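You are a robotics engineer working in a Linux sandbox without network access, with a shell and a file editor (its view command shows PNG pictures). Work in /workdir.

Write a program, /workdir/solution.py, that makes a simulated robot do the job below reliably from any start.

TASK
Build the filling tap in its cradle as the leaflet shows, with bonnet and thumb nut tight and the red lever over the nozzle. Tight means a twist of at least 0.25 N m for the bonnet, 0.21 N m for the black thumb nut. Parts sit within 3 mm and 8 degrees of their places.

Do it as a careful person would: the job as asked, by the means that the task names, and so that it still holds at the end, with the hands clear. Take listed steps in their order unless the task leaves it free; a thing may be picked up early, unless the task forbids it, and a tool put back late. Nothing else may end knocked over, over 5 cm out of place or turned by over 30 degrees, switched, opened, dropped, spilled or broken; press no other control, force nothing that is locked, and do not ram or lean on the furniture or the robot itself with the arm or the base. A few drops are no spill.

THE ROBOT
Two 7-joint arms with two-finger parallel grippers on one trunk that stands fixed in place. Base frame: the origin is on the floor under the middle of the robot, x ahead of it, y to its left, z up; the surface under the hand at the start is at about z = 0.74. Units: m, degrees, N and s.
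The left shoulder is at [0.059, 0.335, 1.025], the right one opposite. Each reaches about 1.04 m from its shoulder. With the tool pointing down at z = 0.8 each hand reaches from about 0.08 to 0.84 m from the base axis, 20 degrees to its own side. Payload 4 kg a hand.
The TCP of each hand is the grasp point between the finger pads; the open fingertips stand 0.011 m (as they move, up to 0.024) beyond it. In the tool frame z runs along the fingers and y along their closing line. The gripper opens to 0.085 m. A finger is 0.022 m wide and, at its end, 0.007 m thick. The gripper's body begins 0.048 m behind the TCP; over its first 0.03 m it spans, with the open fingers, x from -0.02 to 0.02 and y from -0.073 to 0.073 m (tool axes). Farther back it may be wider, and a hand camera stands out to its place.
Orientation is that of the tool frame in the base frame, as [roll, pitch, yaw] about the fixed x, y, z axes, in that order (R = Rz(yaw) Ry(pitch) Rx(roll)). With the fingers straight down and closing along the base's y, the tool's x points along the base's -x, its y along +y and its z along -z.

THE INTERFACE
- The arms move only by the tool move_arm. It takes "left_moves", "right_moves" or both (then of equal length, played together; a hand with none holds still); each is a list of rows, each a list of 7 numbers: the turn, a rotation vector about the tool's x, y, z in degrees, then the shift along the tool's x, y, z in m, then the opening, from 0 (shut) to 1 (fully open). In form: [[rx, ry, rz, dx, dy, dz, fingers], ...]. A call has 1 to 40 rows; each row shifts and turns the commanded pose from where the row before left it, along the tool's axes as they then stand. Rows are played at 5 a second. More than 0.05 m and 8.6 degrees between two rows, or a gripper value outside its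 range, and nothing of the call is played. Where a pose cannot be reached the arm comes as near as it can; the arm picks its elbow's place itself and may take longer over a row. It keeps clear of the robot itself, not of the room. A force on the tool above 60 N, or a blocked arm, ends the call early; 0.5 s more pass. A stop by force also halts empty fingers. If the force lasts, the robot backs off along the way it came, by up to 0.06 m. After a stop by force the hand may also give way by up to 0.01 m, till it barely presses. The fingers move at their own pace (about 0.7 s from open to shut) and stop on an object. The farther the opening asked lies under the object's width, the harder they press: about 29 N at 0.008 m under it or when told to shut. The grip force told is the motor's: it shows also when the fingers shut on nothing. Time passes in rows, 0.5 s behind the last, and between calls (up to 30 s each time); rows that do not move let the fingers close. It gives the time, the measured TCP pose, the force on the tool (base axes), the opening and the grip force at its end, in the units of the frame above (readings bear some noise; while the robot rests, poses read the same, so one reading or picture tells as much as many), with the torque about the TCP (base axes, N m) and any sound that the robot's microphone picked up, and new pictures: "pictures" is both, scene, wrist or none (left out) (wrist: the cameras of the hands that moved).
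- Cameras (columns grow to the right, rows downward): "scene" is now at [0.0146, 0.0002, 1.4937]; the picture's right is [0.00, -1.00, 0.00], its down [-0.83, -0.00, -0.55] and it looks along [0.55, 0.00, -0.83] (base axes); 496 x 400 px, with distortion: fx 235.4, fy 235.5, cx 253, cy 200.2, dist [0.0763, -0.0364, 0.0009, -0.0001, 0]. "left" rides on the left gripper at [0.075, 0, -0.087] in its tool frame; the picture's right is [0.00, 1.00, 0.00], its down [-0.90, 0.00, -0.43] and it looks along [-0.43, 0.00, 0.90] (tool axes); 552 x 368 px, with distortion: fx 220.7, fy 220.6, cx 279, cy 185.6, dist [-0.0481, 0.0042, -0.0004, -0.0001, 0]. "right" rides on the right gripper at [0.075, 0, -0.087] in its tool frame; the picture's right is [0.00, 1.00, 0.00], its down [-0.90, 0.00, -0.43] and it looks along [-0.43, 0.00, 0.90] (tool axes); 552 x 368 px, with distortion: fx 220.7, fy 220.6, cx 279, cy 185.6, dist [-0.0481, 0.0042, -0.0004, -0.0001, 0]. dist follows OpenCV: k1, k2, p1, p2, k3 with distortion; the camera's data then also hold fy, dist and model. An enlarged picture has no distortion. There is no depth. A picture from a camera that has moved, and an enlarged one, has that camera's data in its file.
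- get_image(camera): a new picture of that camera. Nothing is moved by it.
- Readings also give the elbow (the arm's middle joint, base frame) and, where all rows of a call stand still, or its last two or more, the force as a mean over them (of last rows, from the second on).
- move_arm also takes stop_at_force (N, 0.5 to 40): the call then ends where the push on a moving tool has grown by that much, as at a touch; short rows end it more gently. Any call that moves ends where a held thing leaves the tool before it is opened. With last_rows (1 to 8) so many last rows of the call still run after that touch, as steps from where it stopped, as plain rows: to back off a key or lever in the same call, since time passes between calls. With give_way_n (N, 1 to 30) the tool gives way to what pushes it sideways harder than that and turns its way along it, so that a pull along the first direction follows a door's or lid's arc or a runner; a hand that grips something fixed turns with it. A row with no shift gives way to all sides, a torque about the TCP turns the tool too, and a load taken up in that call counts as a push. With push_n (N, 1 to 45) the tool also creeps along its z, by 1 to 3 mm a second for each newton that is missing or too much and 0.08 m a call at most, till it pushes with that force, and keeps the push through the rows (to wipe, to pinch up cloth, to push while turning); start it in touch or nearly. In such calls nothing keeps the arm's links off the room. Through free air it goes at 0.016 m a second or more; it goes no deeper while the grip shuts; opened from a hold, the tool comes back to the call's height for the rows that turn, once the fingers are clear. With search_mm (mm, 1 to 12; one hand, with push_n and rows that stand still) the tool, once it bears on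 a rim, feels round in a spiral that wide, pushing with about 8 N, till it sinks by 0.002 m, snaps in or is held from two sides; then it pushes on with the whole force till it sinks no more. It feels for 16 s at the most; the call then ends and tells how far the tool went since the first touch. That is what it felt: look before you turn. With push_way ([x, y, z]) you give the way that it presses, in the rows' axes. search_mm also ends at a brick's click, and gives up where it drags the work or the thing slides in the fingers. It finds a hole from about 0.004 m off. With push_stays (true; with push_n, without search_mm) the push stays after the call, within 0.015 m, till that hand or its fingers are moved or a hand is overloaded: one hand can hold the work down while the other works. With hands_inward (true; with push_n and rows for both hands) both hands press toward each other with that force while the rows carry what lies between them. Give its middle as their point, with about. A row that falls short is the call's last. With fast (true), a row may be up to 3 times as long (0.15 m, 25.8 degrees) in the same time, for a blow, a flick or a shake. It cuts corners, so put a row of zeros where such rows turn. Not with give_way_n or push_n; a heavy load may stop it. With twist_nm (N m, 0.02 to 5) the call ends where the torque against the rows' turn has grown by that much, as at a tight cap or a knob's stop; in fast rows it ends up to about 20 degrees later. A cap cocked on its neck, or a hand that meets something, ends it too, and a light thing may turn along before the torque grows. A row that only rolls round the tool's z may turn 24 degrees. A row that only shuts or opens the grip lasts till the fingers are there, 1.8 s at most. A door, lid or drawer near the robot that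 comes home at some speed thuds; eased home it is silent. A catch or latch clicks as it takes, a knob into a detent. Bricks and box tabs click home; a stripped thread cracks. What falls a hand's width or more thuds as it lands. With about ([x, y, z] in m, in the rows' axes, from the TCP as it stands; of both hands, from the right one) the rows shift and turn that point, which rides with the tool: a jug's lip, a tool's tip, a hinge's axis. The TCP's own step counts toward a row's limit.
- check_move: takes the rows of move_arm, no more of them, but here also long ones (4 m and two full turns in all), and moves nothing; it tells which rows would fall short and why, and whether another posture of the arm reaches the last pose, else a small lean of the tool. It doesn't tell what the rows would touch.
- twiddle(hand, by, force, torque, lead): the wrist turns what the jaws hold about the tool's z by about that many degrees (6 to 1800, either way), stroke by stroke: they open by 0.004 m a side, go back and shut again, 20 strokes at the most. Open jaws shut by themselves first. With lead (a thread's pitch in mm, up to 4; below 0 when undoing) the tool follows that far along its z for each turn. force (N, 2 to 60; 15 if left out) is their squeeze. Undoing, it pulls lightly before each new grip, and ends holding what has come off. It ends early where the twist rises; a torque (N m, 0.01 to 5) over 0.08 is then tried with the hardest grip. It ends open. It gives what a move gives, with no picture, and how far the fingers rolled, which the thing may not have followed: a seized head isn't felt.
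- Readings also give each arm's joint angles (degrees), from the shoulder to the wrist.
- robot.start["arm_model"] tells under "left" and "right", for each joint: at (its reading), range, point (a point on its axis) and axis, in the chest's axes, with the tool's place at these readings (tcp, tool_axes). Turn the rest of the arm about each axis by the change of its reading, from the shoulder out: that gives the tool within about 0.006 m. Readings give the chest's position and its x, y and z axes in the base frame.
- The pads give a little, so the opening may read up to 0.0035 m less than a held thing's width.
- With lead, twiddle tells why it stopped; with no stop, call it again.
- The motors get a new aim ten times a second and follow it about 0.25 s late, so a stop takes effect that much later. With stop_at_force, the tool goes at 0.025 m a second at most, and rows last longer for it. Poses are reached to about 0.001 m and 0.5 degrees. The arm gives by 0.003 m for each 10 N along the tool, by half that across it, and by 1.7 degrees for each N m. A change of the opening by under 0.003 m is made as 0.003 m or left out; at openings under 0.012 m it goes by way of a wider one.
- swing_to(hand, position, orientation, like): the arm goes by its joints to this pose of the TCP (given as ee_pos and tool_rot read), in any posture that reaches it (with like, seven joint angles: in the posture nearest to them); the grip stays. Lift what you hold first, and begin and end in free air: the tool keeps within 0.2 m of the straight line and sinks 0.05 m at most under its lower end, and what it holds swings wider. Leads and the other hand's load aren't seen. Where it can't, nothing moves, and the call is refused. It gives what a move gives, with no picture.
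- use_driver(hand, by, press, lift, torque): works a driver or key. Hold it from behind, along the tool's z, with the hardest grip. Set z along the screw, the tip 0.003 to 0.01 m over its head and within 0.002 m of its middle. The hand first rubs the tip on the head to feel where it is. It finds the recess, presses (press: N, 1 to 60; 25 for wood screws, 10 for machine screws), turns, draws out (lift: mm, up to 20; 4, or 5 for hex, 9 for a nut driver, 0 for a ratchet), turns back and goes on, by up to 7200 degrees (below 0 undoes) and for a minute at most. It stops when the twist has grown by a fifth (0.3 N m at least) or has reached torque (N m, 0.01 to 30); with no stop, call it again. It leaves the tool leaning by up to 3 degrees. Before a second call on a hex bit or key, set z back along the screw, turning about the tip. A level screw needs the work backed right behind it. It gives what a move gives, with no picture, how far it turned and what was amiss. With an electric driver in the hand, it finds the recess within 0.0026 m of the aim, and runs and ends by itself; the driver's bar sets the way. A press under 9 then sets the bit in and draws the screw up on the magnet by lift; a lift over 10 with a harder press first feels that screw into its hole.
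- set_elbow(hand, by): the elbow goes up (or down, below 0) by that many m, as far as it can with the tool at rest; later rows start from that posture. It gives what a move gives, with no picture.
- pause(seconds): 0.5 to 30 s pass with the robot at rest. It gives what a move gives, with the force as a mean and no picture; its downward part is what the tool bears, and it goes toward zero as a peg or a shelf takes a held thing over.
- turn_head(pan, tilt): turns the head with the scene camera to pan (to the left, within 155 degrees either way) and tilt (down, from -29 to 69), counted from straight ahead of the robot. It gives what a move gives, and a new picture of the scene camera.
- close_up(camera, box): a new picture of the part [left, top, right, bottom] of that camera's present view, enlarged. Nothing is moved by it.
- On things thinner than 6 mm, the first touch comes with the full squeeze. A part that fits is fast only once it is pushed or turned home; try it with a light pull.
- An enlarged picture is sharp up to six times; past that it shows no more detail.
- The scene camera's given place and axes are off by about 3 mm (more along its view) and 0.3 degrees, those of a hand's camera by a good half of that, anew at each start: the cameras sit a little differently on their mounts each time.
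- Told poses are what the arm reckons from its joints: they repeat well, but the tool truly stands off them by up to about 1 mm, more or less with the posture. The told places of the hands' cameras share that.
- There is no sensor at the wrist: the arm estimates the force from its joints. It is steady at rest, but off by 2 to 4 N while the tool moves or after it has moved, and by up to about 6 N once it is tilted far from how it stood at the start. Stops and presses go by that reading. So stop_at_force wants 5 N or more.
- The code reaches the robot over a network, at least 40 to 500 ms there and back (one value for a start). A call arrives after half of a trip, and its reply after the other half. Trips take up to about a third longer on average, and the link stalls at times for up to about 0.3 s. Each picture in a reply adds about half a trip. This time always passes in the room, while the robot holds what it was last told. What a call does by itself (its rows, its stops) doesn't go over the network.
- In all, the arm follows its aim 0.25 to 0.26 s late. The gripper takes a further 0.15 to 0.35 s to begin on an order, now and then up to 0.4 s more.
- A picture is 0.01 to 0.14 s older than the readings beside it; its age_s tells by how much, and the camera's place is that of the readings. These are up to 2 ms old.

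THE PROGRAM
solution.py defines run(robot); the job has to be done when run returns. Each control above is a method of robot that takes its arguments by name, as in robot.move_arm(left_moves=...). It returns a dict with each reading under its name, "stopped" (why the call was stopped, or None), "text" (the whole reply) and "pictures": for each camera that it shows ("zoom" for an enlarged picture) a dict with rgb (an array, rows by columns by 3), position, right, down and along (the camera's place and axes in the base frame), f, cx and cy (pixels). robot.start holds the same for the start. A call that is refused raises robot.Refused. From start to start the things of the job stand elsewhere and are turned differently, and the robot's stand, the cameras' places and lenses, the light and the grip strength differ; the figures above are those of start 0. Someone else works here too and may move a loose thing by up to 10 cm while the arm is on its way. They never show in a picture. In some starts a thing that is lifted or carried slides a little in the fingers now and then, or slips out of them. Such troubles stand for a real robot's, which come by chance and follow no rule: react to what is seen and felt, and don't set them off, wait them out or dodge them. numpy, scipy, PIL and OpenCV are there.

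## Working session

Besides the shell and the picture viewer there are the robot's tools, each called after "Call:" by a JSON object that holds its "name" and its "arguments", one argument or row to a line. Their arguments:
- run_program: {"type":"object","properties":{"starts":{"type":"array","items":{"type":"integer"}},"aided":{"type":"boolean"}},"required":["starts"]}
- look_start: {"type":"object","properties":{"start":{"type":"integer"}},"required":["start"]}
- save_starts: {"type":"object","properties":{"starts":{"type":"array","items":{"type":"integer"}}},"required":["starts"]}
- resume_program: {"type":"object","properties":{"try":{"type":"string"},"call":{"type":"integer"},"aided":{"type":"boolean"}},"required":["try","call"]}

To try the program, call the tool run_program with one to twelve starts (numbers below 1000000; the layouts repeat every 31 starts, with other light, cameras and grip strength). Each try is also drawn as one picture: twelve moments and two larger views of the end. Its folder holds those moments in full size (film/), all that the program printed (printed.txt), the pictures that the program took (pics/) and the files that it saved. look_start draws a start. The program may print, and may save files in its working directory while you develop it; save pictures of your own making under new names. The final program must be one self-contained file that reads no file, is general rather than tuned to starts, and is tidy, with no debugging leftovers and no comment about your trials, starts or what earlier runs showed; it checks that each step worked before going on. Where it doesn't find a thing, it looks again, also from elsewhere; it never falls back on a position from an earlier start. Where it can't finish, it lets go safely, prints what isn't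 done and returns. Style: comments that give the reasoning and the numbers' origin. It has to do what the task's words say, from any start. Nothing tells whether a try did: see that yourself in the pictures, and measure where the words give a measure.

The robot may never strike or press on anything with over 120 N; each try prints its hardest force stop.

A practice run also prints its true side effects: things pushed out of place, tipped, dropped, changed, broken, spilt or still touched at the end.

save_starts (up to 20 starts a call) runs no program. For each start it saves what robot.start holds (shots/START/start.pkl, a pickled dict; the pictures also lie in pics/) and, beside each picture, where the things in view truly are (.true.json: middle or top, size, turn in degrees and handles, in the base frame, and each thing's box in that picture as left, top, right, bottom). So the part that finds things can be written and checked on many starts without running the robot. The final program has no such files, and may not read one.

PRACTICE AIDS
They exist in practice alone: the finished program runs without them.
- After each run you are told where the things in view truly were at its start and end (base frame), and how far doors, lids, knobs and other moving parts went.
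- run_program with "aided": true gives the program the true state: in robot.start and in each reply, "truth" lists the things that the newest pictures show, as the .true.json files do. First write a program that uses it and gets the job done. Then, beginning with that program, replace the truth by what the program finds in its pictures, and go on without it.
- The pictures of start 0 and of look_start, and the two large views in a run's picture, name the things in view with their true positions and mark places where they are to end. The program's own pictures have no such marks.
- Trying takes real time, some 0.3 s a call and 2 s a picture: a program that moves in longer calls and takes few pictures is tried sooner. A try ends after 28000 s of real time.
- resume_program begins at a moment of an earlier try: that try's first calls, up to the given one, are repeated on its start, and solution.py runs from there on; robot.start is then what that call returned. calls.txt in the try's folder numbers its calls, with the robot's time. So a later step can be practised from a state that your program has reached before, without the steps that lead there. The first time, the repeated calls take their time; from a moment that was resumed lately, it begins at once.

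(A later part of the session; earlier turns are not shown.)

```bash
cd /workdir && cat mk.sh && wc -l src/*.py && cat src/1_head.py
```

```text
#!/bin/bash
# mk.sh [dev suffix files]: concatenates the program
cd /workdir && cat src/[1-5]_*.py "$@" > solution.py && python3 -m py_compile solution.py && rm -rf __pycache__ && wc -l solution.py
  122 src/1_head.py
  269 src/2_seeing.py
  253 src/3_parts.py
  226 src/4_arm.py
  763 src/5_job.py
 1633 total
"""Builds the filling tap in its cradle, in the leaflet's order.

Lengths are in mm and angles in degrees. A pose is a 4 x 4 matrix in the robot's base frame.
The "site" is the frame of the work board: its origin lies on the board's top under the middle
of the casting's bowl, x runs along the nozzle, y toward the leaflet and z up. The sizes of the
parts and fixtures were measured in enlarged pictures; where they stand is found anew each time.
"""
from contextlib import suppress
from dataclasses import dataclass

import cv2
import numpy as np
from numpy.linalg import inv, norm
from scipy.spatial.transform import Rotation


class Trouble(Exception):
    """A step did not work out; the text says what was seen or felt."""


class Blocked(Trouble):
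    """There is no way for a hand to get at something."""


# ---------------------------------------------------------------------------- geometry

def pose(x=0., y=0., z=0., yaw=0., pitch=0., roll=0.):
    """The pose with this shift and the turn Rz(yaw) Ry(pitch) Rx(roll); arrays give many poses."""
    values = np.stack(np.broadcast_arrays(x, y, z, yaw, pitch, roll), -1).astype(float)
    flat = values.reshape(-1, 6)
    result = np.tile(np.eye(4), (len(flat), 1, 1))
    result[:, :3, :3] = Rotation.from_euler("ZYX", flat[:, 3:], degrees=True).as_matrix()
    result[:, :3, 3] = flat[:, :3]
    return result.reshape(values.shape[:-1] + (4, 4))


def carry(poses, points):
    """Points given in a pose's own frame, in the frame outside it."""
    return points @ np.swapaxes(poses[..., :3, :3], -1, -2) + poses[..., None, :3, 3]


def raised(poses, by):
    return pose(z=by) @ poses


def turned(start, vector):
    """The pose turned about its own origin by a rotation vector in the outer frame."""
    result = start.copy()
    result[:3, :3] = Rotation.from_rotvec(vector, degrees=True).as_matrix() @ start[:3, :3]
    return result


def difference(start, end):
    """The rotation vector and the shift that lead from one pose to another, in the first's axes."""
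    step = inv(start) @ end
    return Rotation.from_matrix(step[:3, :3]).as_rotvec(degrees=True), step[:3, 3]


def wrap(angle, period=360.):
    return (angle + period / 2) % period - period / 2


def bearing(vector):
    return np.degrees(np.arctan2(vector[..., 1], vector[..., 0]))


def yaw_of(poses):
    return bearing(poses[..., :3, 0])


def tilt_of(poses):
    return np.degrees(np.arccos(np.clip(poses[..., 2, 2], -1, 1)))


def unit(vectors):
    return vectors / np.maximum(norm(vectors, axis=-1, keepdims=True), 1e-9)


def grid(*axes):
    """Every combination of the values, one per row."""
    return np.stack(np.meshgrid(*axes, indexing="ij"), -1).reshape(-1, len(axes))


def span(low, high, step):
    """Even steps of at most this size from low to high, both included."""
    return np.linspace(low, high, int(np.ceil((high - low) / step)) + 1)


# Solids are functions that give the distance of points from them, below 0 inside. They tell both
# what hides an edge from a camera and what a hand would run into.

def block(xs, ys, zs, yaw=0.):
    low, high = np.sort([xs, ys, zs]).T
    axes = pose(yaw=yaw)[:3, :3]
    return lambda points: (abs(points @ axes - (low + high) / 2) - (high - low) / 2).max(-1)


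def tube(radius, bottom, top, bore=-np.inf, at=(0., 0.)):
    def distance(points):
        out = norm(points[..., :2] - at, axis=-1)
        return np.maximum(np.maximum(out - radius, bore - out),
                          np.maximum(points[..., 2] - top, bottom - points[..., 2]))
    return distance


def union(solids):
    return lambda points: np.min([solid(points) for solid in solids], axis=0)


def bounded(solid, middle, radius):
    """The same solid, quicker: far from the circle that it stands in, that circle will do."""
    def distance(points):
        result = norm(points[..., :2] - middle, axis=-1) - radius
        near = result < 15
        result[near] = solid(points[near])
        return result
    return distance


def placed(solid, where):
    back = inv(where)
    return lambda points: solid(points @ back[:3, :3].T + back[:3, 3])
```

```bash
cd /workdir && ls src && cat src/2_*.py
```

```text
1_head.py
2_seeing.py
3_parts.py
4_arm.py
5_job.py


# ---------------------------------------------------------------------------- seeing
#
# Everything is found the same way: the edges of its known shape are drawn into the picture for
# many trial poses, and the pose whose edges lie best on the picture's edges wins. Edges hold up
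# under any light, also on polished metal; colour only helps to tell the parts apart.

CLUTTER = .25       # the score that mere clutter reaches near a given place
SEEN = .33          # the score from which a fit counts
FOUND = .38         # the same for the best fit in a whole picture, where there is more clutter to choose from


def circle(radius, z, where=np.eye(4)):
    """Points of a sharp edge, each with the edge's direction."""
    angles = span(0, 2 * np.pi, min(1.5 / radius, .25))[1:]
    out = np.c_[np.cos(angles), np.sin(angles), 0 * angles]
    return np.c_[carry(where, radius * out + [0, 0, z]), np.cross([0, 0, 1], out) @ where[:3, :3].T]


def stroke(*corners, step=1.5):
    """The same for straight edges from corner to corner."""
    pieces = []
    for start, end in zip(np.array(corners[:-1], float), np.array(corners[1:], float)):
        points = start + span(0, 1, step / norm(end - start))[1:-1, None] * (end - start)
        pieces.append(np.c_[points, np.tile(unit(end - start), (len(points), 1))])
    return np.vstack(pieces)


def rectangle(xs, ys, z, step=1.5):
    return stroke(*[(xs[i], ys[j], z) for i, j in ((0, 0), (1, 0), (1, 1), (0, 1), (0, 0))], step=step)


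def barrel(radius, bottom, top, step=2.):
    """Points of a round face, each with its normal. Those seen at a graze form its outline."""
    angles, heights = grid(np.radians(np.arange(0, 360, 5)), span(bottom, top, step)).T
    out = np.c_[np.cos(angles), np.sin(angles), 0 * angles]
    return np.c_[radius * out + np.outer(heights, [0, 0, 1]), out]


def sphere(radius, count=1500):
    heights, angles = np.linspace(-1, 1, count), np.arange(count) * np.pi * (3 - np.sqrt(5))
    out = np.c_[np.sqrt(1 - heights[:, None] ** 2) * np.c_[np.cos(angles), np.sin(angles)], heights]
    return np.c_[radius * out, out]


class Shape:
    """What a thing looks like: sharp edges, round faces, its body, and spots of its colour."""

    def __init__(self, edges, faces=(), solids=(), colour=None, spots=()):
        self.edges = np.vstack(edges)
        self.faces = np.vstack([np.empty((0, 6)), *faces])
        self.solid = union(solids)
        self.colour = colour
        self.spots = np.vstack([np.empty((0, 3)), *[spot[:, :3] for spot in spots]])
        self.points = np.vstack([self.edges, self.faces[::5]])[:, :3]
        self.radius = norm(self.points, axis=1).max()


# Ranges of hue (degrees), saturation and brightness, wide enough for a colour cast and for glare.
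# Polished steel takes on the colour of what it mirrors.
COLOURS = {"green": ((85, 185), (.2, 1), (.05, 1)),
           "blue": ((195, 240), (.45, 1), (.12, 1)),
           "yellow": ((36, 72), (.45, 1), (.15, 1)),
           "brown": ((8, 40), (.5, 1), (.12, 1)),
           "red": ((-25, 20), (.3, 1), (.15, 1)),
           "black": ((0, 360), (0, .4), (0, .5)),
           "steel": ((0, 360), (0, .65), (.12, 1))}
GREY = ("steel", "black")       # much else has these colours too


def camera_pose(picture):
    """A picture's camera as a pose: x to the right, y down and z along the view."""
    result = np.eye(4)
    axes = np.array([picture["right"], picture["down"], picture["along"]]).T
    result[:3, :3] = Rotation.from_matrix(axes).as_matrix()
    result[:3, 3] = 1000 * np.array(picture["position"])
    return result


def close_up(robot, name, lens, camera, points, margin):
    """Enlarges the part of a camera's view that holds these points, and a margin in mm round them.
    Enlarged pictures have no distortion."""
    local = carry(inv(camera), np.reshape(points, (-1, 3)))
    pixels = lens["f"] * local[:, :2] / local[:, 2:] + [lens["cx"], lens["cy"]]
    size = np.array(lens["rgb"].shape[1::-1])
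    needed = np.ptp(pixels, axis=0) + 2 * margin * lens["f"] / local[:, 2].mean()
    half = size / 2 * np.clip((needed / size).max(), 1 / 6, 1)      # sharp up to 6 times
    middle = np.clip((pixels.min(0) + pixels.max(0)) / 2, half, size - half)
    box = np.rint(np.r_[middle - half, middle + half]).astype(int).tolist()
    return robot.close_up(camera=name, box=box)["pictures"]["zoom"]


class View:
    """An enlarged picture with its camera, and the solids that may stand in front of things."""

    def __init__(self, picture, error=0., screens=()):
        camera = camera_pose(picture)
        self.axes, self.eye = camera[:3, :3], camera[:3, 3] + error
        self.f, self.middle = picture["f"], np.array([picture["cx"], picture["cy"]])
        self.rgb = picture["rgb"].astype(np.float32)
        self.size = np.array(self.rgb.shape[1::-1])
        self.screens = list(screens)
        self.maps = {}

    def pixels(self, points):
        local = (points - self.eye) @ self.axes
        return local[..., :2] / local[..., 2:] * self.f + self.middle

    def on_level(self, pixels, z):
        """The points at height z that these pixels show."""
        rays = np.c_[(pixels - self.middle) / self.f, np.ones(len(pixels))] @ self.axes.T
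        return self.eye + rays * ((z - self.eye[2]) / rays[:, 2])[:, None]

    def pixel_size(self, point):
        return (point - self.eye) @ self.axes[:, 2] / self.f

    def mask(self, colour):
        if colour not in self.maps:
            hue, saturation, value = cv2.split(cv2.cvtColor(
                cv2.GaussianBlur(self.rgb, (0, 0), 1) / 255, cv2.COLOR_RGB2HSV))
            hues, saturations, values = COLOURS[colour]
            inside = (((hue - hues[0]) % 360 <= hues[1] - hues[0])
                      & (saturations[0] <= saturation) & (saturation <= saturations[1])
                      & (values[0] <= value) & (value <= values[1]))
            if colour != "green":
                inside &= self.mask("green") == 0
            self.maps[colour] = inside.astype(np.float32)
        return self.maps[colour]

    def edge_map(self, blur):
        """Each pixel's edge as a vector at twice its angle, so that light-to-dark and
        dark-to-light count alike. Its length is near 1 on any edge that stands out of the grain."""
        if blur not in self.maps:
            image = cv2.GaussianBlur(np.log(self.rgb + 20), (0, 0), blur)
            field = ((cv2.Sobel(image, -1, 1, 0) + 1j * cv2.Sobel(image, -1, 0, 1)) ** 2).sum(-1)
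            strength = np.sqrt(abs(field)).astype(np.float32)
            nearby = cv2.dilate(strength, np.ones((2 * int(1.5 * blur + 1) + 1,) * 2))
            field /= strength * (nearby + 2.5 * np.median(strength)) + 1e-9
            self.maps[blur] = np.dstack([field.real, field.imag]).astype(np.float32)
        return self.maps[blur]

    @staticmethod
    def sample(image, pixels):
        """The image's values at a table of pixels, 0 outside it."""
        pixels = pixels.astype(np.float32)
        return np.hstack([cv2.remap(image, pixels[:, first:first + 30000], None, cv2.INTER_LINEAR)
                          for first in range(0, pixels.shape[1], 30000)])

    @staticmethod
    def rays(points, eye):
        """Points along the lines of sight: on their first 100 mm, and where a hand's fingers may be."""
        way = unit(eye - points)[:, None]
        left = np.minimum(np.arange(50., 150, 4)[:, None], norm(eye - points, axis=1)[:, None, None] - .5)
        return np.hstack([points[:, None] + way * np.r_[.5, 1:12, 12:100:2.5][:, None], eye - way * left])

    def unscreened(self, points):
        rays = self.rays(points, self.eye)
        return np.all([(screen(rays) > 0).all(1) for screen in self.screens] + [np.full(len(rays), True)], 0)

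    def own_outline(self, shape, where):
        """The edges that the shape would show in this pose with nothing else in the way."""
        eye = carry(inv(where), self.eye[None])
        points, normals = shape.faces[:, :3], shape.faces[:, 3:]
        toward = unit(eye - points)
        grazing = abs((toward * normals).sum(1)) < .044     # half the 5 degrees between a barrel's points
        edges = np.vstack([shape.edges, np.c_[points, unit(np.cross(normals, toward))][grazing]])
        return edges[(shape.solid(self.rays(edges[:, :3], eye)) > -.15).all(1)]

    def outline(self, shape, where):
        edges = self.own_outline(shape, where)
        return edges[self.unscreened(carry(where, edges[:, :3]))]

    def shown(self, shape, where):
        """The share of the shape's outline that lies in the picture with nothing in front of it."""
        pixels = self.pixels(carry(where, self.outline(shape, where)[:, :3]))
        return ((0 < pixels) & (pixels < self.size)).all(1).sum() / max(len(self.own_outline(shape, where)), 1)

    def agreement(self, edges, poses, blur):
        """For each pose and edge point: 1 on a like edge of the picture, about 0 elsewhere."""
        at = self.pixels(carry(poses, edges[:, :3]))
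        x, y = np.moveaxis(unit(self.pixels(carry(poses, edges[:, :3] + edges[:, 3:])) - at), -1, 0)
        found = self.sample(self.edge_map(blur), at)
        return found[..., 0] * (y * y - x * x) - found[..., 1] * 2 * x * y

    def coloured(self, shape, where):
        """The share of the shape's unscreened spots that have its colour."""
        spots = carry(where, shape.spots)
        spots = spots[self.unscreened(spots)]
        return float(self.sample(self.mask(shape.colour), self.pixels(spots)[None]).mean()) if len(spots) else 0.


def fit(views, shape, guess, spread, frame=None):
    """The best pose near a guess, and its score from 0 to 1. The spread gives how far x, y, z,
    yaw, pitch and roll may differ, in a frame that stands upright in the guess unless it is given.

    A wide draw on blurred edges picks the right hill; differential evolution then climbs it on
    ever sharper ones."""
    rng = np.random.default_rng(0)
    spread = np.array(spread, float)
    frame = pose(*guess[:3, 3]) if frame is None else frame
    rest = inv(frame) @ guess
    crowd = rng.uniform(-1, 1, (min(12 * 5 ** np.count_nonzero(spread), 3000), 6))
    crowd[0] = 0
    best, counts = guess, []
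    for smear in (.6, .25, 0):    # mm
        seen = [(view, view.outline(shape, best),
                 round(max(smear / view.pixel_size(best[:3, 3]), 1.) * 2) / 2) for view in views]
        seen = [entry for entry in seen if len(entry[1]) > 10]
        if not seen:
            return guess, 0.
        counts.append(sum(len(edges) for _, edges, _ in seen))

        def rate(trials):
            poses = frame @ pose(*(trials * spread).T) @ rest
            return np.hstack([view.agreement(edges, poses, blur) for view, edges, blur in seen]).mean(1)

        scores = rate(crowd)
        order = np.argsort(-scores)[:40]
        crowd, scores = crowd[order], scores[order]
        for _ in range(20):
            leaders = np.argsort(-scores)[rng.integers(6, size=len(crowd))]
            one, other = rng.integers(len(crowd), size=(2, len(crowd)))
            trials = np.clip(crowd + .6 * (crowd[leaders] - crowd) + .7 * (crowd[one] - crowd[other]), -1, 1)
            new = rate(trials)
            crowd[new > scores], scores[new > scores] = trials[new > scores], new[new > scores]
        winner = crowd[scores.argmax()]
        best = frame @ pose(*winner * spread) @ rest
        crowd = np.clip(winner + rng.normal(size=(200, 6)) * rng.uniform(0, .15, (200, 1)), -1, 1)
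        crowd[0] = winner
    # A pose that hides behind something must not win on the few edges that are left of it.
    return best, float(scores.max()) * min(1.5 * counts[-1] / counts[0], 1)


def refit(views, shape, guess, likely, possible, slack, frame=None):
    """A fit within the likely spread, unless one within the possible spread is clearly better and
    lies over slack mm from it. The narrow fit is the more exact, as pictures say little about depth."""
    near, near_score = fit(views, shape, guess, likely, frame)
    far, far_score = fit(views, shape, guess, possible, frame)
    apart = placed(shape.solid, near)(carry(far, shape.points)).max()
    return far if far_score > near_score + .06 and apart > slack else near, max(near_score, far_score)


def scan(view, shape, rests, allowed):
    """The likeliest places of a shape anywhere in a picture, best first. The rests are the ways
    it may lie, as poses at their heights; allowed tells at which points."""
    found = []
    for rest in rests:
        height = rest[2, 3]
        size = view.pixel_size(view.on_level(view.size[None] / 2, height)[0])
        blur = float(np.clip(round(2.4 / size) / 2, 1.5, 8))     # about 1.2 mm
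        pixels = grid(*[np.arange(0, side, 1.5 * blur) for side in view.size])
        points = view.on_level(pixels, height)
        keep = np.flatnonzero(allowed(points, rest))
        spots = shape.spots[::len(shape.spots) // 8] @ rest[:3, :3].T
        for spot in spots[:2], spots:      # two spots weed out most places
            if len(keep):
                colour = view.sample(view.mask(shape.colour), view.pixels(points[keep] + spot[:, None]))
                keep = keep[colour.mean(0) > .4]
        tiles = (3 * pixels[keep] // view.size) @ [1, 3]     # the outline differs over the picture
        for tile in np.unique(tiles):
            poses = np.tile(rest, ((tiles == tile).sum(), 1, 1))
            poses[:, :3, 3] = points[keep[tiles == tile]]
            edges = view.own_outline(shape, poses.mean(0))
            for count, best in (24, 100), (len(edges), 1):
                scores = view.agreement(edges[np.linspace(0, len(edges) - 1, count).astype(int)], poses, blur).mean(1)
                poses = poses[np.argsort(-scores)[:best]]
            found.append((scores.max(), poses[0]))
    return [where for score, where in sorted(found, key=lambda entry: -entry[0]) if score > .2]
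```

```bash
cd /workdir && cat src/3_*.py
```

```text
# ---------------------------------------------------------------------------- the parts

DOWN = pose(roll=180)       # a hand with the fingers straight down and its camera on the +x side
PAD = 11.                   # half the width of a finger
LEANS = np.array([0, 3, 6, 10, 14, 18, 22, 26, -3, -6, -10, -14, -18, -22, -26])
STEEP = np.r_[25:70:5, -65:-20:5]       # leans that leave room for a quarter turn to the other side


def fingertip(gap):
    """How far the fingertips stand beyond the TCP. They swing on links 57 mm long, which gives
    the told 11 mm when open and 24 mm when shut."""
    return np.sqrt(57.05 ** 2 - (gap / 2 - 5) ** 2) - 32.8


def grips(point, width, spins, leans=LEANS, creep=.3):
    """Poses of a hand whose fingertips come down to a point and no lower, for every spin about the
    vertical and every lean about the closing line. With each degree of lean their low corner creeps
    nearer to the point, so that the pads still cover a flat part."""
    spin, lean = grid(spins, leans).T
    aside = np.clip(creep * lean, -10, 10)
    rise = (PAD - abs(aside)) * abs(np.sin(np.radians(lean)))
    return (pose(point[0], point[1], point[2] + rise, spin) @ DOWN
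            @ pose(pitch=lean) @ pose(aside, 0, -fingertip(width)))


def ring(outside, bore, height, colour, chamfer=0.):
    edges = [circle(radius, z) for radius in (outside, bore + chamfer) for z in (0, height)]
    if chamfer:
        edges += [circle(bore, chamfer), circle(bore, height - chamfer)]
    return Shape(edges, [barrel(outside, 0, height)], [tube(outside, 0, height, bore)],
                 colour, [circle((outside + bore) / 2, .8 * height)])


def seat_shape():
    """It stands on its rim, with its axis along x and its middle at the origin. Edge-on between the pads,
    only the two short ends of its tread tell its place, so they get many points."""
    upright = pose(pitch=90)
    tread = barrel(16, -1.8, 1.8, step=.3)
    return Shape([circle(radius, z, upright) for radius in (15.3, 9.8) for z in (-2.55, 2.55)],
                 [np.c_[carry(upright, tread[:, :3]), carry(upright, tread[:, 3:])]],
                 [placed(tube(15.4, -2.55, 2.55, 9.8), upright)], "blue", [circle(13, 0, upright)])


def ball_shape():
    """The stem's ball, with its middle as the origin. It is bored and flattened along x."""
    face = sphere(17.1)
    return Shape([circle(9.6, side, pose(pitch=90)) for side in (-13.6, 13.6)], [face[abs(face[:, 0]) < 13.6]],
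                 [lambda points: np.maximum(norm(points, axis=-1) - 17.1, abs(points[..., 0]) - 13.6),
                  tube(6.05, 0, 60), tube(4.1, 0, 79.8)])


BALL = ball_shape()


def stem_shape():
    """Under the ball is a spigot; over it are the shaft, a square 8 mm across and the thread."""
    square = ([rectangle((-4, 4), (-4, 4), z, 1) for z in (60, 66.6)]
              + [stroke((x, y, 60), (x, y, 66.6), step=1) for x in (-4, 4) for y in (-4, 4)])
    return Shape([BALL.edges, circle(6.05, 60), circle(3, 80.8)] + square,
                 [BALL.faces, barrel(4.8, -20.2, -17), barrel(6.05, 16, 60), barrel(4.1, 68, 79.8)],
                 [BALL.solid, tube(4.8, -20.2, 0), block((-4, 4), (-4, 4), (60, 66.6))],
                 "steel", [circle(7, 3), stroke((0, 0, 60), (0, 0, 80), step=3)])


def bonnet_shape():
    """A round flange under a hexagon whose flats face along x."""
    corners = carry(pose(yaw=np.arange(30, 400, 60)), np.array([[25.45, 0, 0]]))[:, 0]
    walls = [block((10.55, 22.05), (-12.7, 12.7), (0, 25), yaw) for yaw in range(0, 360, 60)]
    return Shape([circle(30.05, 7.2), circle(10.55, 25), circle(6.45, 17),
                  stroke(*corners + [0, 0, 7.2]), stroke(*corners + [0, 0, 25])],
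                 [], walls + [tube(30, 0, 7.2, 6.45), tube(20, 0, 17, 6.45)], "steel", [circle(17, 25)])


def lever_shape():
    """The square hole is at the origin and the red sleeve along +x."""
    return Shape([rectangle((-11.9, 12), (-11, 11), 8), rectangle((-4.3, 4.3), (-4.3, 4.3), 8, 1),
                  rectangle((40.3, 121), (-8.1, 8.1), 8.5, 4),
                  stroke((12, 8, 6), (40, 8, 6)), stroke((12, -8, 6), (40, -8, 6))],
                 [], [block((-12, 12), (-11, 11), (0, 7.9)), block((12, 121), (-8, 8), (0, 5.9))],
                 "red", [stroke((45, 0, 8), (118, 0, 8), step=4)])


class Stance:
    """A way for a part to rest on a floor at z = 0, and the grips that take it from there."""

    def __init__(self, width, hold, rest=np.eye(4), period=0, spins=(0,), leans=LEANS, creep=.3, drop=0.):
        self.width = width      # the fingers' gap when they hold it
        self.rest = rest        # its pose
        self.period = period    # the turn about the vertical after which it looks the same, 0 if round
        self.play = 12 if period else 0     # how far a fit may turn it from a first guess
        self.drop = drop        # how high it is let go when it is stood up again, for the fingers' sake
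        # In the part's own frame: the hand's poses, with the fingertips down to the hold, and the
        # turns that make no difference to it.
        self.grips = inv(rest) @ grips(hold, width, spins, leans, creep)
        self.turns = inv(rest) @ pose(yaw=np.arange(0, 360, period or 15)) @ rest

    def headings(self, shape):
        """Its poses for a search: half a step moves no edge by more than about 4 mm."""
        step = min(np.degrees(8 / norm(carry(self.rest, shape.points)[:, :2], axis=1).max()), 22.5)
        return pose(yaw=span(0, self.period, step)[:-1] if self.period else [0]) @ self.rest


def on_its_side(width, height):
    """A ring that lies on its round face. Turned upright, it hangs over the pads' other corner."""
    return Stance(width, (0, 0, 2), pose(-height / 2, 0, width / 2, pitch=90), 180, leans=STEEP, drop=12)


@dataclass(eq=False)
class Part:
    """A part and how it is handled. Its frame has z up as it stands in the finished tap."""
    name: str
    shape: Shape
    home: np.ndarray        # its place in the finished tap, in the casting's frame
    upright: Stance
    fallen: Stance = None
    drop: float = 0.        # how far above its home it is let go
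    rolls: tuple = (0,)     # turns about its x that make no difference
    straddle: float = 14.   # the gap at which the fingertips can press on its top
    lean: float = 4.        # how far it may lean in the tap before the rest is on
    sure: float = CLUTTER   # the score that tells it from the bare tap, whose steel has many round edges
    rack: tuple = (np.inf, np.inf)      # where the board has a raised rest for it
    lead: float = 0.        # its thread's pitch
    tight: float = 0.       # the twist that it needs, in N m
    pace: float = 0.        # how far it is turned in a row
    where: np.ndarray = None    # its pose as last seen; None while it is lost or in a hand
    last: np.ndarray = None     # the point where it was last known to be
    built: bool = False

    def __post_init__(self):
        self.stance = self.upright
        self.foot = self.upright.rest[2, 3]
        self.top = self.shape.points[:, 2].max()
        self.hint = None, self.upright, CLUTTER     # while it is lost: the likeliest pose, its stance and score
        self.doubts = []                            # the stances and points where it only seemed to be
        self.ways = (self.upright.turns[:, None] @ pose(roll=self.rolls)).reshape(-1, 4, 4)     # to put it in

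    def points(self, where):
        return carry(where, self.shape.points)

    def lose(self):
        self.last, self.where, self.hint = self.where[:3, 3], None, (None, self.upright, CLUTTER)

    def doubt(self):
        self.lose()
        self.doubts.append((self.stance, self.last))

    def sighting(self, where, stance, score):
        """A sighting counts for less where one has come to nothing before."""
        doubts = sum(was is stance and norm(at - where[:3, 3]) < 15 for was, at in self.doubts)
        return where, stance, score - .15 * doubts


def make_parts():
    """The parts in the leaflet's order."""
    nut = Shape([circle(14.25, z) for z in (0, 13)] + [circle(4.3, z) for z in (0, 13)], [],
                [tube(14.2, 0, 13, 4.3)], "black", [circle(9, 13)])
    return [
        # A seat is let go with the fingertips just over the rim; a third of it is in its slot by then.
        *[Part("blue seat ring", seat_shape(), pose(side * 16.55, 0, 27),
               Stance(5.2, (0, 0, 21), pose(z=16), 180, (90,)),
               Stance(32, (0, 0, .3), pose(z=2.55, pitch=90), leans=STEEP, drop=7),
               drop=26.3, rolls=range(-24, 25, 6), straddle=0, lean=20) for side in (-1, 1)],
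        # Held by its square, the stem lines up with the pads, and so its bore with the pipe.
        # Fallen, it lies on its ball and its end.
        Part("ball stem", stem_shape(), pose(z=25.2), Stance(8, (0, 0, 82.2), pose(z=20.2), 180, (0, 90)),
             Stance(12.1, (41, 0, 1), pose(z=17.1, pitch=99.3) @ pose(yaw=90), 360, (0, 180), STEEP),
             straddle=0, sure=.45),
        # The soft gasket only stays round when it is held by its wall, and only stays in the fingers
        # when they reach past it. The inner finger's links meet the stem's end 24 mm before it is down.
        Part("red gasket", ring(30.05, 24.05, 4, "red"), pose(z=46.5),
             Stance(8.4, (0, 26, -2.5), spins=(0, 180), drop=3), drop=24, straddle=40, rack=(-189.5, 75)),
        # Its twist grows by 0.1 N m a degree once it is down, so it is turned slowly.
        Part("bonnet", bonnet_shape(), pose(z=50.3), Stance(44.1, (0, 0, 13), period=60, spins=(30,)),
             drop=5.7, straddle=26, sure=.42, lead=2, tight=.25, pace=3),
        Part("yellow packing", ring(9.85, 6.6, 10, "yellow", .8), pose(z=67.3),
             Stance(19.7, (0, 0, 3)), on_its_side(19.7, 10), drop=6),
        Part("brown collar", ring(12.75, 6.55, 7, "brown", .8), pose(z=77),
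             Stance(25.5, (0, 0, 1.2)), on_its_side(25.5, 7), drop=.5),
        # It goes on 2 degrees off the nozzle's line, away from the stop pin, which it would only just
        # clear. Its own weight tips it by 9 degrees, and the washer with it, till the nut is down.
        Part("red lever", lever_shape(), pose(z=85.2, yaw=2), Stance(22, (0, 0, 1.2), period=360, spins=(0, 180)),
             lean=12, rack=(102.5, -100)),
        # The washer is thin, so the fingers reach past it, and with their very corners if they lean.
        Part("washer", ring(10.85, 4.45, 3, "steel"), pose(z=92.7), Stance(21.7, (0, 0, -2), creep=.5, drop=2.5),
             drop=5.5, lean=14, sure=.37, rack=(40.5, -100)),
        Part("black thumb nut", nut, pose(z=95.5), Stance(30, (0, 0, 3)), on_its_side(30, 13),
             drop=8.2, lean=8, lead=1.25, tight=.21, pace=10)]


RIM = 57.4          # the height of the bowl's rim
STEM_TOP = 106.     # the height of the stem's end, once it is in
BOARD = ((-254.5, 285.5), (-150, 130))
ROOM = ((-620, 560), (-410, 150))       # the free part of the table, from the left wall and up to the leaflet
TABLE, RACK = -10., 8.      # the heights of the table and of the rests on the board
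SLOTS = ((-209.5, -94.5), (-154.5, -94.5))      # the seats' racks
RESTS = union([tube(7.7, 0, RACK, at=(40.5, -100))]      # the washer's post and the lever's rails
              + [block((x - 3, x + 3), (-114, -86), (0, RACK)) for x in (110, 210)])


def casting_shape():
    """The bowl's rim gives the casting's place; the two hexagons on its pipe and the outer walls
    of the two slots for the seats give its heading."""
    edges = [circle(34.65, RIM), circle(31.95, RIM)]
    for side in (-1, 1):
        section = [(-17.2, 37.1), (0, 47), (17.2, 37.1)]
        edges += [stroke((side * 38, y, z), (side * 60, y, z)) for y, z in section]
        edges += [stroke(*[(side * x, y, z) for y, z in section]) for x in (38, 60)]
        edges += [stroke((side * 19.9, -16, 46), (side * 19.9, 16, 46))]
    return Shape(edges, [], [tube(34.6, 0, RIM, 32)])


CASTING = casting_shape()
STEM_END = Shape([circle(2.95, STEM_TOP), circle(4, STEM_TOP - 1.4)], [barrel(4, 97, STEM_TOP - 1.4)],
                 [tube(2.95, 0, STEM_TOP), tube(4, 0, STEM_TOP - 1.4)])
SLOT = Shape([rectangle((-3.1, 3.1), (-16.2, 16.2), 10.5), rectangle((-7.8, 7.8), (-20, 20), 10.5)],
             [], [block((-7.8, 7.8), (-20, 20), (0, 10))])
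BOARD_EDGE = Shape([rectangle(*BOARD, 0, step=6)], [], [block(*BOARD, (TABLE, -1))])


def ground(points):
    return np.minimum(block(*BOARD, (TABLE, 0))(points), points[..., 2] - TABLE)


def walls(points):
    """The room's corner, on the left and at the back."""
    return np.minimum(points[..., 0] - ROOM[0][0], 385 - points[..., 1])


def leaflet(points):
    """It leans back from just behind the board."""
    x, y, z = np.moveaxis(points, -1, 0)
    return np.maximum((152 + .45 * z - y) / 1.1, abs(x - 40) - 220)


# What stands fixed, in the site's frame.
BOWL = bounded(union([tube(34.6, 0, RIM, 30.5), tube(31, 0, 46, 26)]
                     + [block((side * 20, side * 27), (-17, 17), (0, 46)) for side in (-1, 1)]), (0, 0), 35)
PIPE = bounded(union([block((side * 33, end), (-14, 14), (0, 41)) for side, end in ((-1, -83), (1, 116))]
                     + [block((side * 33, side * 60), (-17, 17), (0, 37)) for side in (-1, 1)]      # its hexagons
                     + [block((side * 37, side * 59), (-28, 28), (0, 32)) for side in (-1, 1)]),    # the cradle
               (16, 0), 101)
FIXTURES = [
    PIPE,
    bounded(tube(3, 0, 92.7, at=(54, -12.3)), (54, -12.3), 3),                                 # stop pin
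    bounded(union([block((-197 + side * 14, -197 + side * 17.5), (-36, 6), (0, 32)) for side in (-1, 1)]
                  + [block((-214, -180), (-15 + side * 17, -15 + side * 21), (0, 32)) for side in (-1, 1)]),
            (-197, -15), 28),                                                                  # stem's holder
    bounded(union([placed(SLOT.solid, pose(*slot)) for slot in SLOTS]), (-182, -94), 45),      # seats' racks
    bounded(union([block((-225, -154), (y - 2.5, y + 2.5), (0, RACK - .5)) for y in (56, 94)]),
            (-189.5, 75), 45),                                                                 # gasket's rails
    leaflet, walls]
```

```bash
cd /workdir && cat src/4_*.py
```

```text
# ---------------------------------------------------------------------------- the arms

SPARE_REACH = 6.        # an arm stretched further than this short of straight moves badly
SPARE_ANGLE = 15.       # nearer to the end of a joint's range, the elbow swings out instead
GIVE = 3.5              # the pads give by up to this much
STILL = [0.] * 6


def rolling(angle, pace):
    """Rows that roll a hand about its fingers, clockwise as seen from the wrist."""
    count = int(abs(angle) / pace) + 1
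    return [[0, 0, angle / count, 0, 0, 0]] * count + [STILL]


def hand_boxes(gap):
    """The hand as boxes (x, y and z ranges in the tool frame), the two pads first."""
    tip, inner = fingertip(gap), gap / 2
    fingers = [((-PAD, PAD), (inner, inner + 7), (tip - 38, tip)),           # pad
               ((-14, 14), (inner + 5, inner + 13), (tip - 30, tip - 9)),    # its backing
               ((-18, 18), (inner + 5, inner + 21), (tip - 40, tip - 24)),   # joint
               ((-20, 20), (inner + 1, min(inner + 42, 73)), (-48, tip - 40))]   # links
    boxes = [(xs, (side * ys[0], side * ys[1]), zs) for xs, ys, zs in fingers for side in (1, -1)]
    return boxes + [((-20, 20), (-73, 73), (-78, -48)),       # body, as told
                    ((-56, 56), (-46, 46), (-360, -78)),      # wrist
                    ((56, 97), (-17, 17), (-112, -76))]       # camera


def hand_points(gap):
    """Points all over the outside of the hand, closer together toward the fingertips."""
    points = []
    for ranges in hand_boxes(gap):
        low, high = np.sort(ranges).T
        step = 4 if high[2] > -10 else 10 if low[2] > -200 else 15
        cloud = grid(*[span(a, b, step) for a, b in zip(low, high)])
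        points.append(cloud[((cloud == low) | (cloud == high)).any(1)])
    return np.vstack(points)


class Arm:
    """One arm with its hand and camera."""

    def __init__(self, robot, side):
        self.robot, self.side = robot, side
        start = robot.start
        self.error = np.zeros(3)        # the hand's true less its told place, in the base's axes
        self.read(start)
        self.opening = self.gap
        model = start["arm_model"][side]
        joints = 1000 * np.array(model["point"])
        self.shoulder = (np.array(start["chest axes"]).T @ [*joints[0, :2], joints[1, 2]]
                         + 1000 * np.array(start["chest position"]))
        self.upper = norm(joints[3] - joints[1])
        self.fore = norm(joints[5] - joints[3])
        self.hand = norm(1000 * np.array(model["tcp"]) - joints[5])
        self.reach = self.upper + self.fore - SPARE_REACH
        self.mirror = np.sign(model["axis"][0][2])    # the two arms count their joints oppositely
        self.lens = start["pictures"][side]
        self.mount = inv(self.pose) @ camera_pose(self.lens)
        self.camera_error = np.zeros(3)               # true less told place, in the tool's axes
        self.limits = np.array(model["range"])[:, 1] - SPARE_ANGLE
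        self.load = None        # the part in the fingers
        self.held = None        # and its pose in the tool's frame

    def read(self, reply):
        def value(name):
            return np.array(reply[f"{self.side}_{name}"], float)
        roll, pitch, yaw = value("tool_rot")
        self.pose = pose(*1000 * value("ee_pos") + self.error, yaw, pitch, roll)
        self.aim = self.pose        # the pose that the next rows will start from
        self.gap = 1000 * float(value("finger_gap"))
        self.force = value("force")
        self.twist = float(value("moment")[2])
        self.joints = value("joint angles")
        self.stopped = reply["stopped"]

    # Reach and posture

    def stretch(self, poses):
        """From the shoulder to the wrist."""
        return poses[..., :3, 3] - self.hand * poses[..., :3, 2] - self.shoulder

    def posture(self, poses):
        """The seven joint angles for these poses with the elbow straight above the arm's line."""
        line = self.stretch(poses)
        length = np.minimum(norm(line, axis=-1), self.upper + self.fore - 1)
        upper, fore = self.upper, self.fore
        lift = np.degrees(np.arctan2(line[..., 2], norm(line[..., :2], axis=-1))
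                          + np.arccos((upper ** 2 + length ** 2 - fore ** 2) / (2 * upper * length)))
        bend = np.degrees(np.arccos((length ** 2 - upper ** 2 - fore ** 2) / (2 * upper * fore)))
        wrist = inv(pose(yaw=bearing(line), pitch=90 - lift + bend)) @ poses
        return np.stack([self.mirror * bearing(line), 90 - lift, 0 * lift, bend,
                         -self.mirror * bearing(wrist[..., :3, 2]), tilt_of(wrist),
                         self.mirror * bearing(wrist[..., 2, :3])], -1)

    def strain(self, poses):
        """How awkward these poses are: leaning, a rolled wrist and a stretched arm all count."""
        length, joints = norm(self.stretch(poses), axis=-1), self.posture(poses)
        cost = (180 - tilt_of(poses)) / 3 + (joints[..., 6] / 70) ** 2 + np.maximum(length - self.reach + 30, 0) / 10
        bent = joints[..., 5] > 2 * SPARE_ANGLE     # a straight wrist has to spin round for small moves
        return np.where((length <= self.reach) & (abs(joints) < self.limits).all(-1) & bent, cost, np.inf)

    def roll(self, at):
        """How far the hand's camera is turned from outward, as the wrist's last joint has it."""
        return self.mirror * self.posture(at)[6]

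    def outward(self, point):
        """The bearing of a point from the shoulder. The wrist's roll is in the middle of its
        range when the hand's camera is on that side."""
        return float(bearing(point - self.shoulder))

    def within_reach(self, goal):
        """The pose, leaned outward about the fingertips as little as needed: that brings the wrist nearer."""
        axis = unit(np.cross(goal[:3, 3] - self.shoulder, [0, 0, 1]))
        for _ in range(120):
            if norm(self.stretch(goal)) <= self.reach:
                break
            goal = turned(goal @ pose(z=20), .5 * axis) @ pose(z=-20)
        return goal

    def line(self, start, end, step=40.):
        """Poses from start to end, a row apart. The turn is split into a heading and a lean, and
        the heading goes the way round that the wrist's range allows."""
        def split(at):
            axis = np.cross([0, 0, -1], at[:3, 2])
            lean = unit(axis) * (180 - tilt_of(at))
            roll = self.roll(at) + self.outward(at[:3, 3])
            return np.r_[at[:3, 3], roll + wrap(yaw_of(turned(at, -lean)) - roll), lean]
        first, last = split(start), split(end)
        change = last - first
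        count = int(max(norm(change[:3]) / step, (abs(change[3]) + norm(change[4:])) / 8)) + 1
        return [self.within_reach(turned(pose(*values[:4]) @ DOWN, values[4:]))
                for values in np.linspace(first, last, count + 1)[1:]]

    # Moving

    def play(self, rows, **options):
        """Plays rows of turn and shift. True if nothing stopped them."""
        rows = [[*map(float, row[:3]), *(float(v) / 1000 for v in row[3:]),
                 float(np.clip(self.opening / 85, 0, 1))] for row in rows]
        for first in range(0, len(rows), 40):
            self.read(self.robot.move_arm(**{f"{self.side}_moves": rows[first:first + 40]}, **options))
            if self.has_lost_load():
                raise Trouble("it slipped out of the fingers")
            if self.stopped:
                return False
        return True

    def follow(self, path, **options):
        """Goes through these poses. The hand comes to rest some 0.5 mm off its aim, another way
        each time, so only a third of that is made good in the next move; more would hunt."""
        rows = []
        for start, end in zip([self.aim] + path, path):
            turn, shift = difference(start, end)
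            parts = int(max(norm(turn) / 8.5, norm(shift) / 49)) + 1    # the limits of a row
            for part in range(parts):
                done = Rotation.from_rotvec(turn * part / parts, degrees=True)
                rows.append([*turn / parts, *done.inv().apply(shift / parts)])
        arrived = self.play(rows + [STILL], **options)    # the still row lets the arm catch up
        turn, shift = difference(path[-1], self.pose)
        if arrived and norm(shift) < 1.6 and norm(turn) < 1:
            self.aim = path[-1] @ turned(pose(*shift / 3), turn / 3)
        return arrived

    def travel(self, path):
        """Goes through free air."""
        if not self.follow(path):
            raise Trouble(f"the {self.side} arm {self.stopped}")

    def move(self, goal, step=40., **options):
        return self.follow(self.line(self.aim, goal, step), **options)

    def feel(self, goal, force=10.):
        """Goes gently down toward a pose, and gives the height that is left where it meets something.
        The force reading wanders, so a stop only counts when a second try gets no further."""
        for _ in range(4):
            before = self.pose[2, 3]
            arrived = self.move(goal, step=5, stop_at_force=force)
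            left = self.pose[2, 3] - goal[2, 3]
            if arrived and left > 1.6:      # it bears on something, too lightly for a stop: ease off
                self.aim = goal
                self.follow([raised(goal, left)])
            if arrived or left < 1.2 or before - self.pose[2, 3] < 1.5:
                break
        return left

    def push(self, rows, force, **options):
        """Plays rows while the hand presses straight down."""
        return self.play(rows, push_n=force, push_way=(-self.pose[2, :3]).tolist(), **options)

    def ease(self, force):
        """Ends a push. One that was not stopped leaves the arm's aim 0.75 mm per newton under the hand."""
        if not self.stopped:
            self.follow([raised(self.pose, .75 * force)])

    def set_fingers(self, gap):
        self.opening = gap
        self.follow([self.aim])

    def has_lost_load(self):
        return self.load is not None and self.gap < self.load.stance.width - GIVE

    def release(self, spare):
        """Under 12 mm the fingers would go by way of a wider gap."""
        self.set_fingers(max(self.load.stance.width + spare, 13.5))
        self.load = None

    def swing(self, goal):
        """Goes through free air by the joints, and ends with the elbow up."""
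        self.read(self.robot.swing_to(
            hand=self.side, position=(goal[:3, 3] / 1000).tolist(), like=self.posture(goal).tolist(),
            orientation=Rotation.from_matrix(goal[:3, :3]).as_euler("xyz", degrees=True).tolist()))

    # Seeing

    def screens(self, at):
        """What the hand itself puts in its camera's way, in a given pose."""
        fingers = placed(union([block(*ranges) for ranges in hand_boxes(self.gap)[:8]]), at)
        return [fingers, placed(self.load.shape.solid, at @ self.held)] if self.load else [fingers]

    def look(self, points, margin, solids=()):
        """An enlarged picture of these points; the solids may stand in the way."""
        picture = close_up(self.robot, self.side, self.lens, self.pose @ self.mount, points, margin)
        error = self.error + self.pose[:3, :3] @ self.camera_error
        return View(picture, error, self.screens(self.pose) + list(solids))
```

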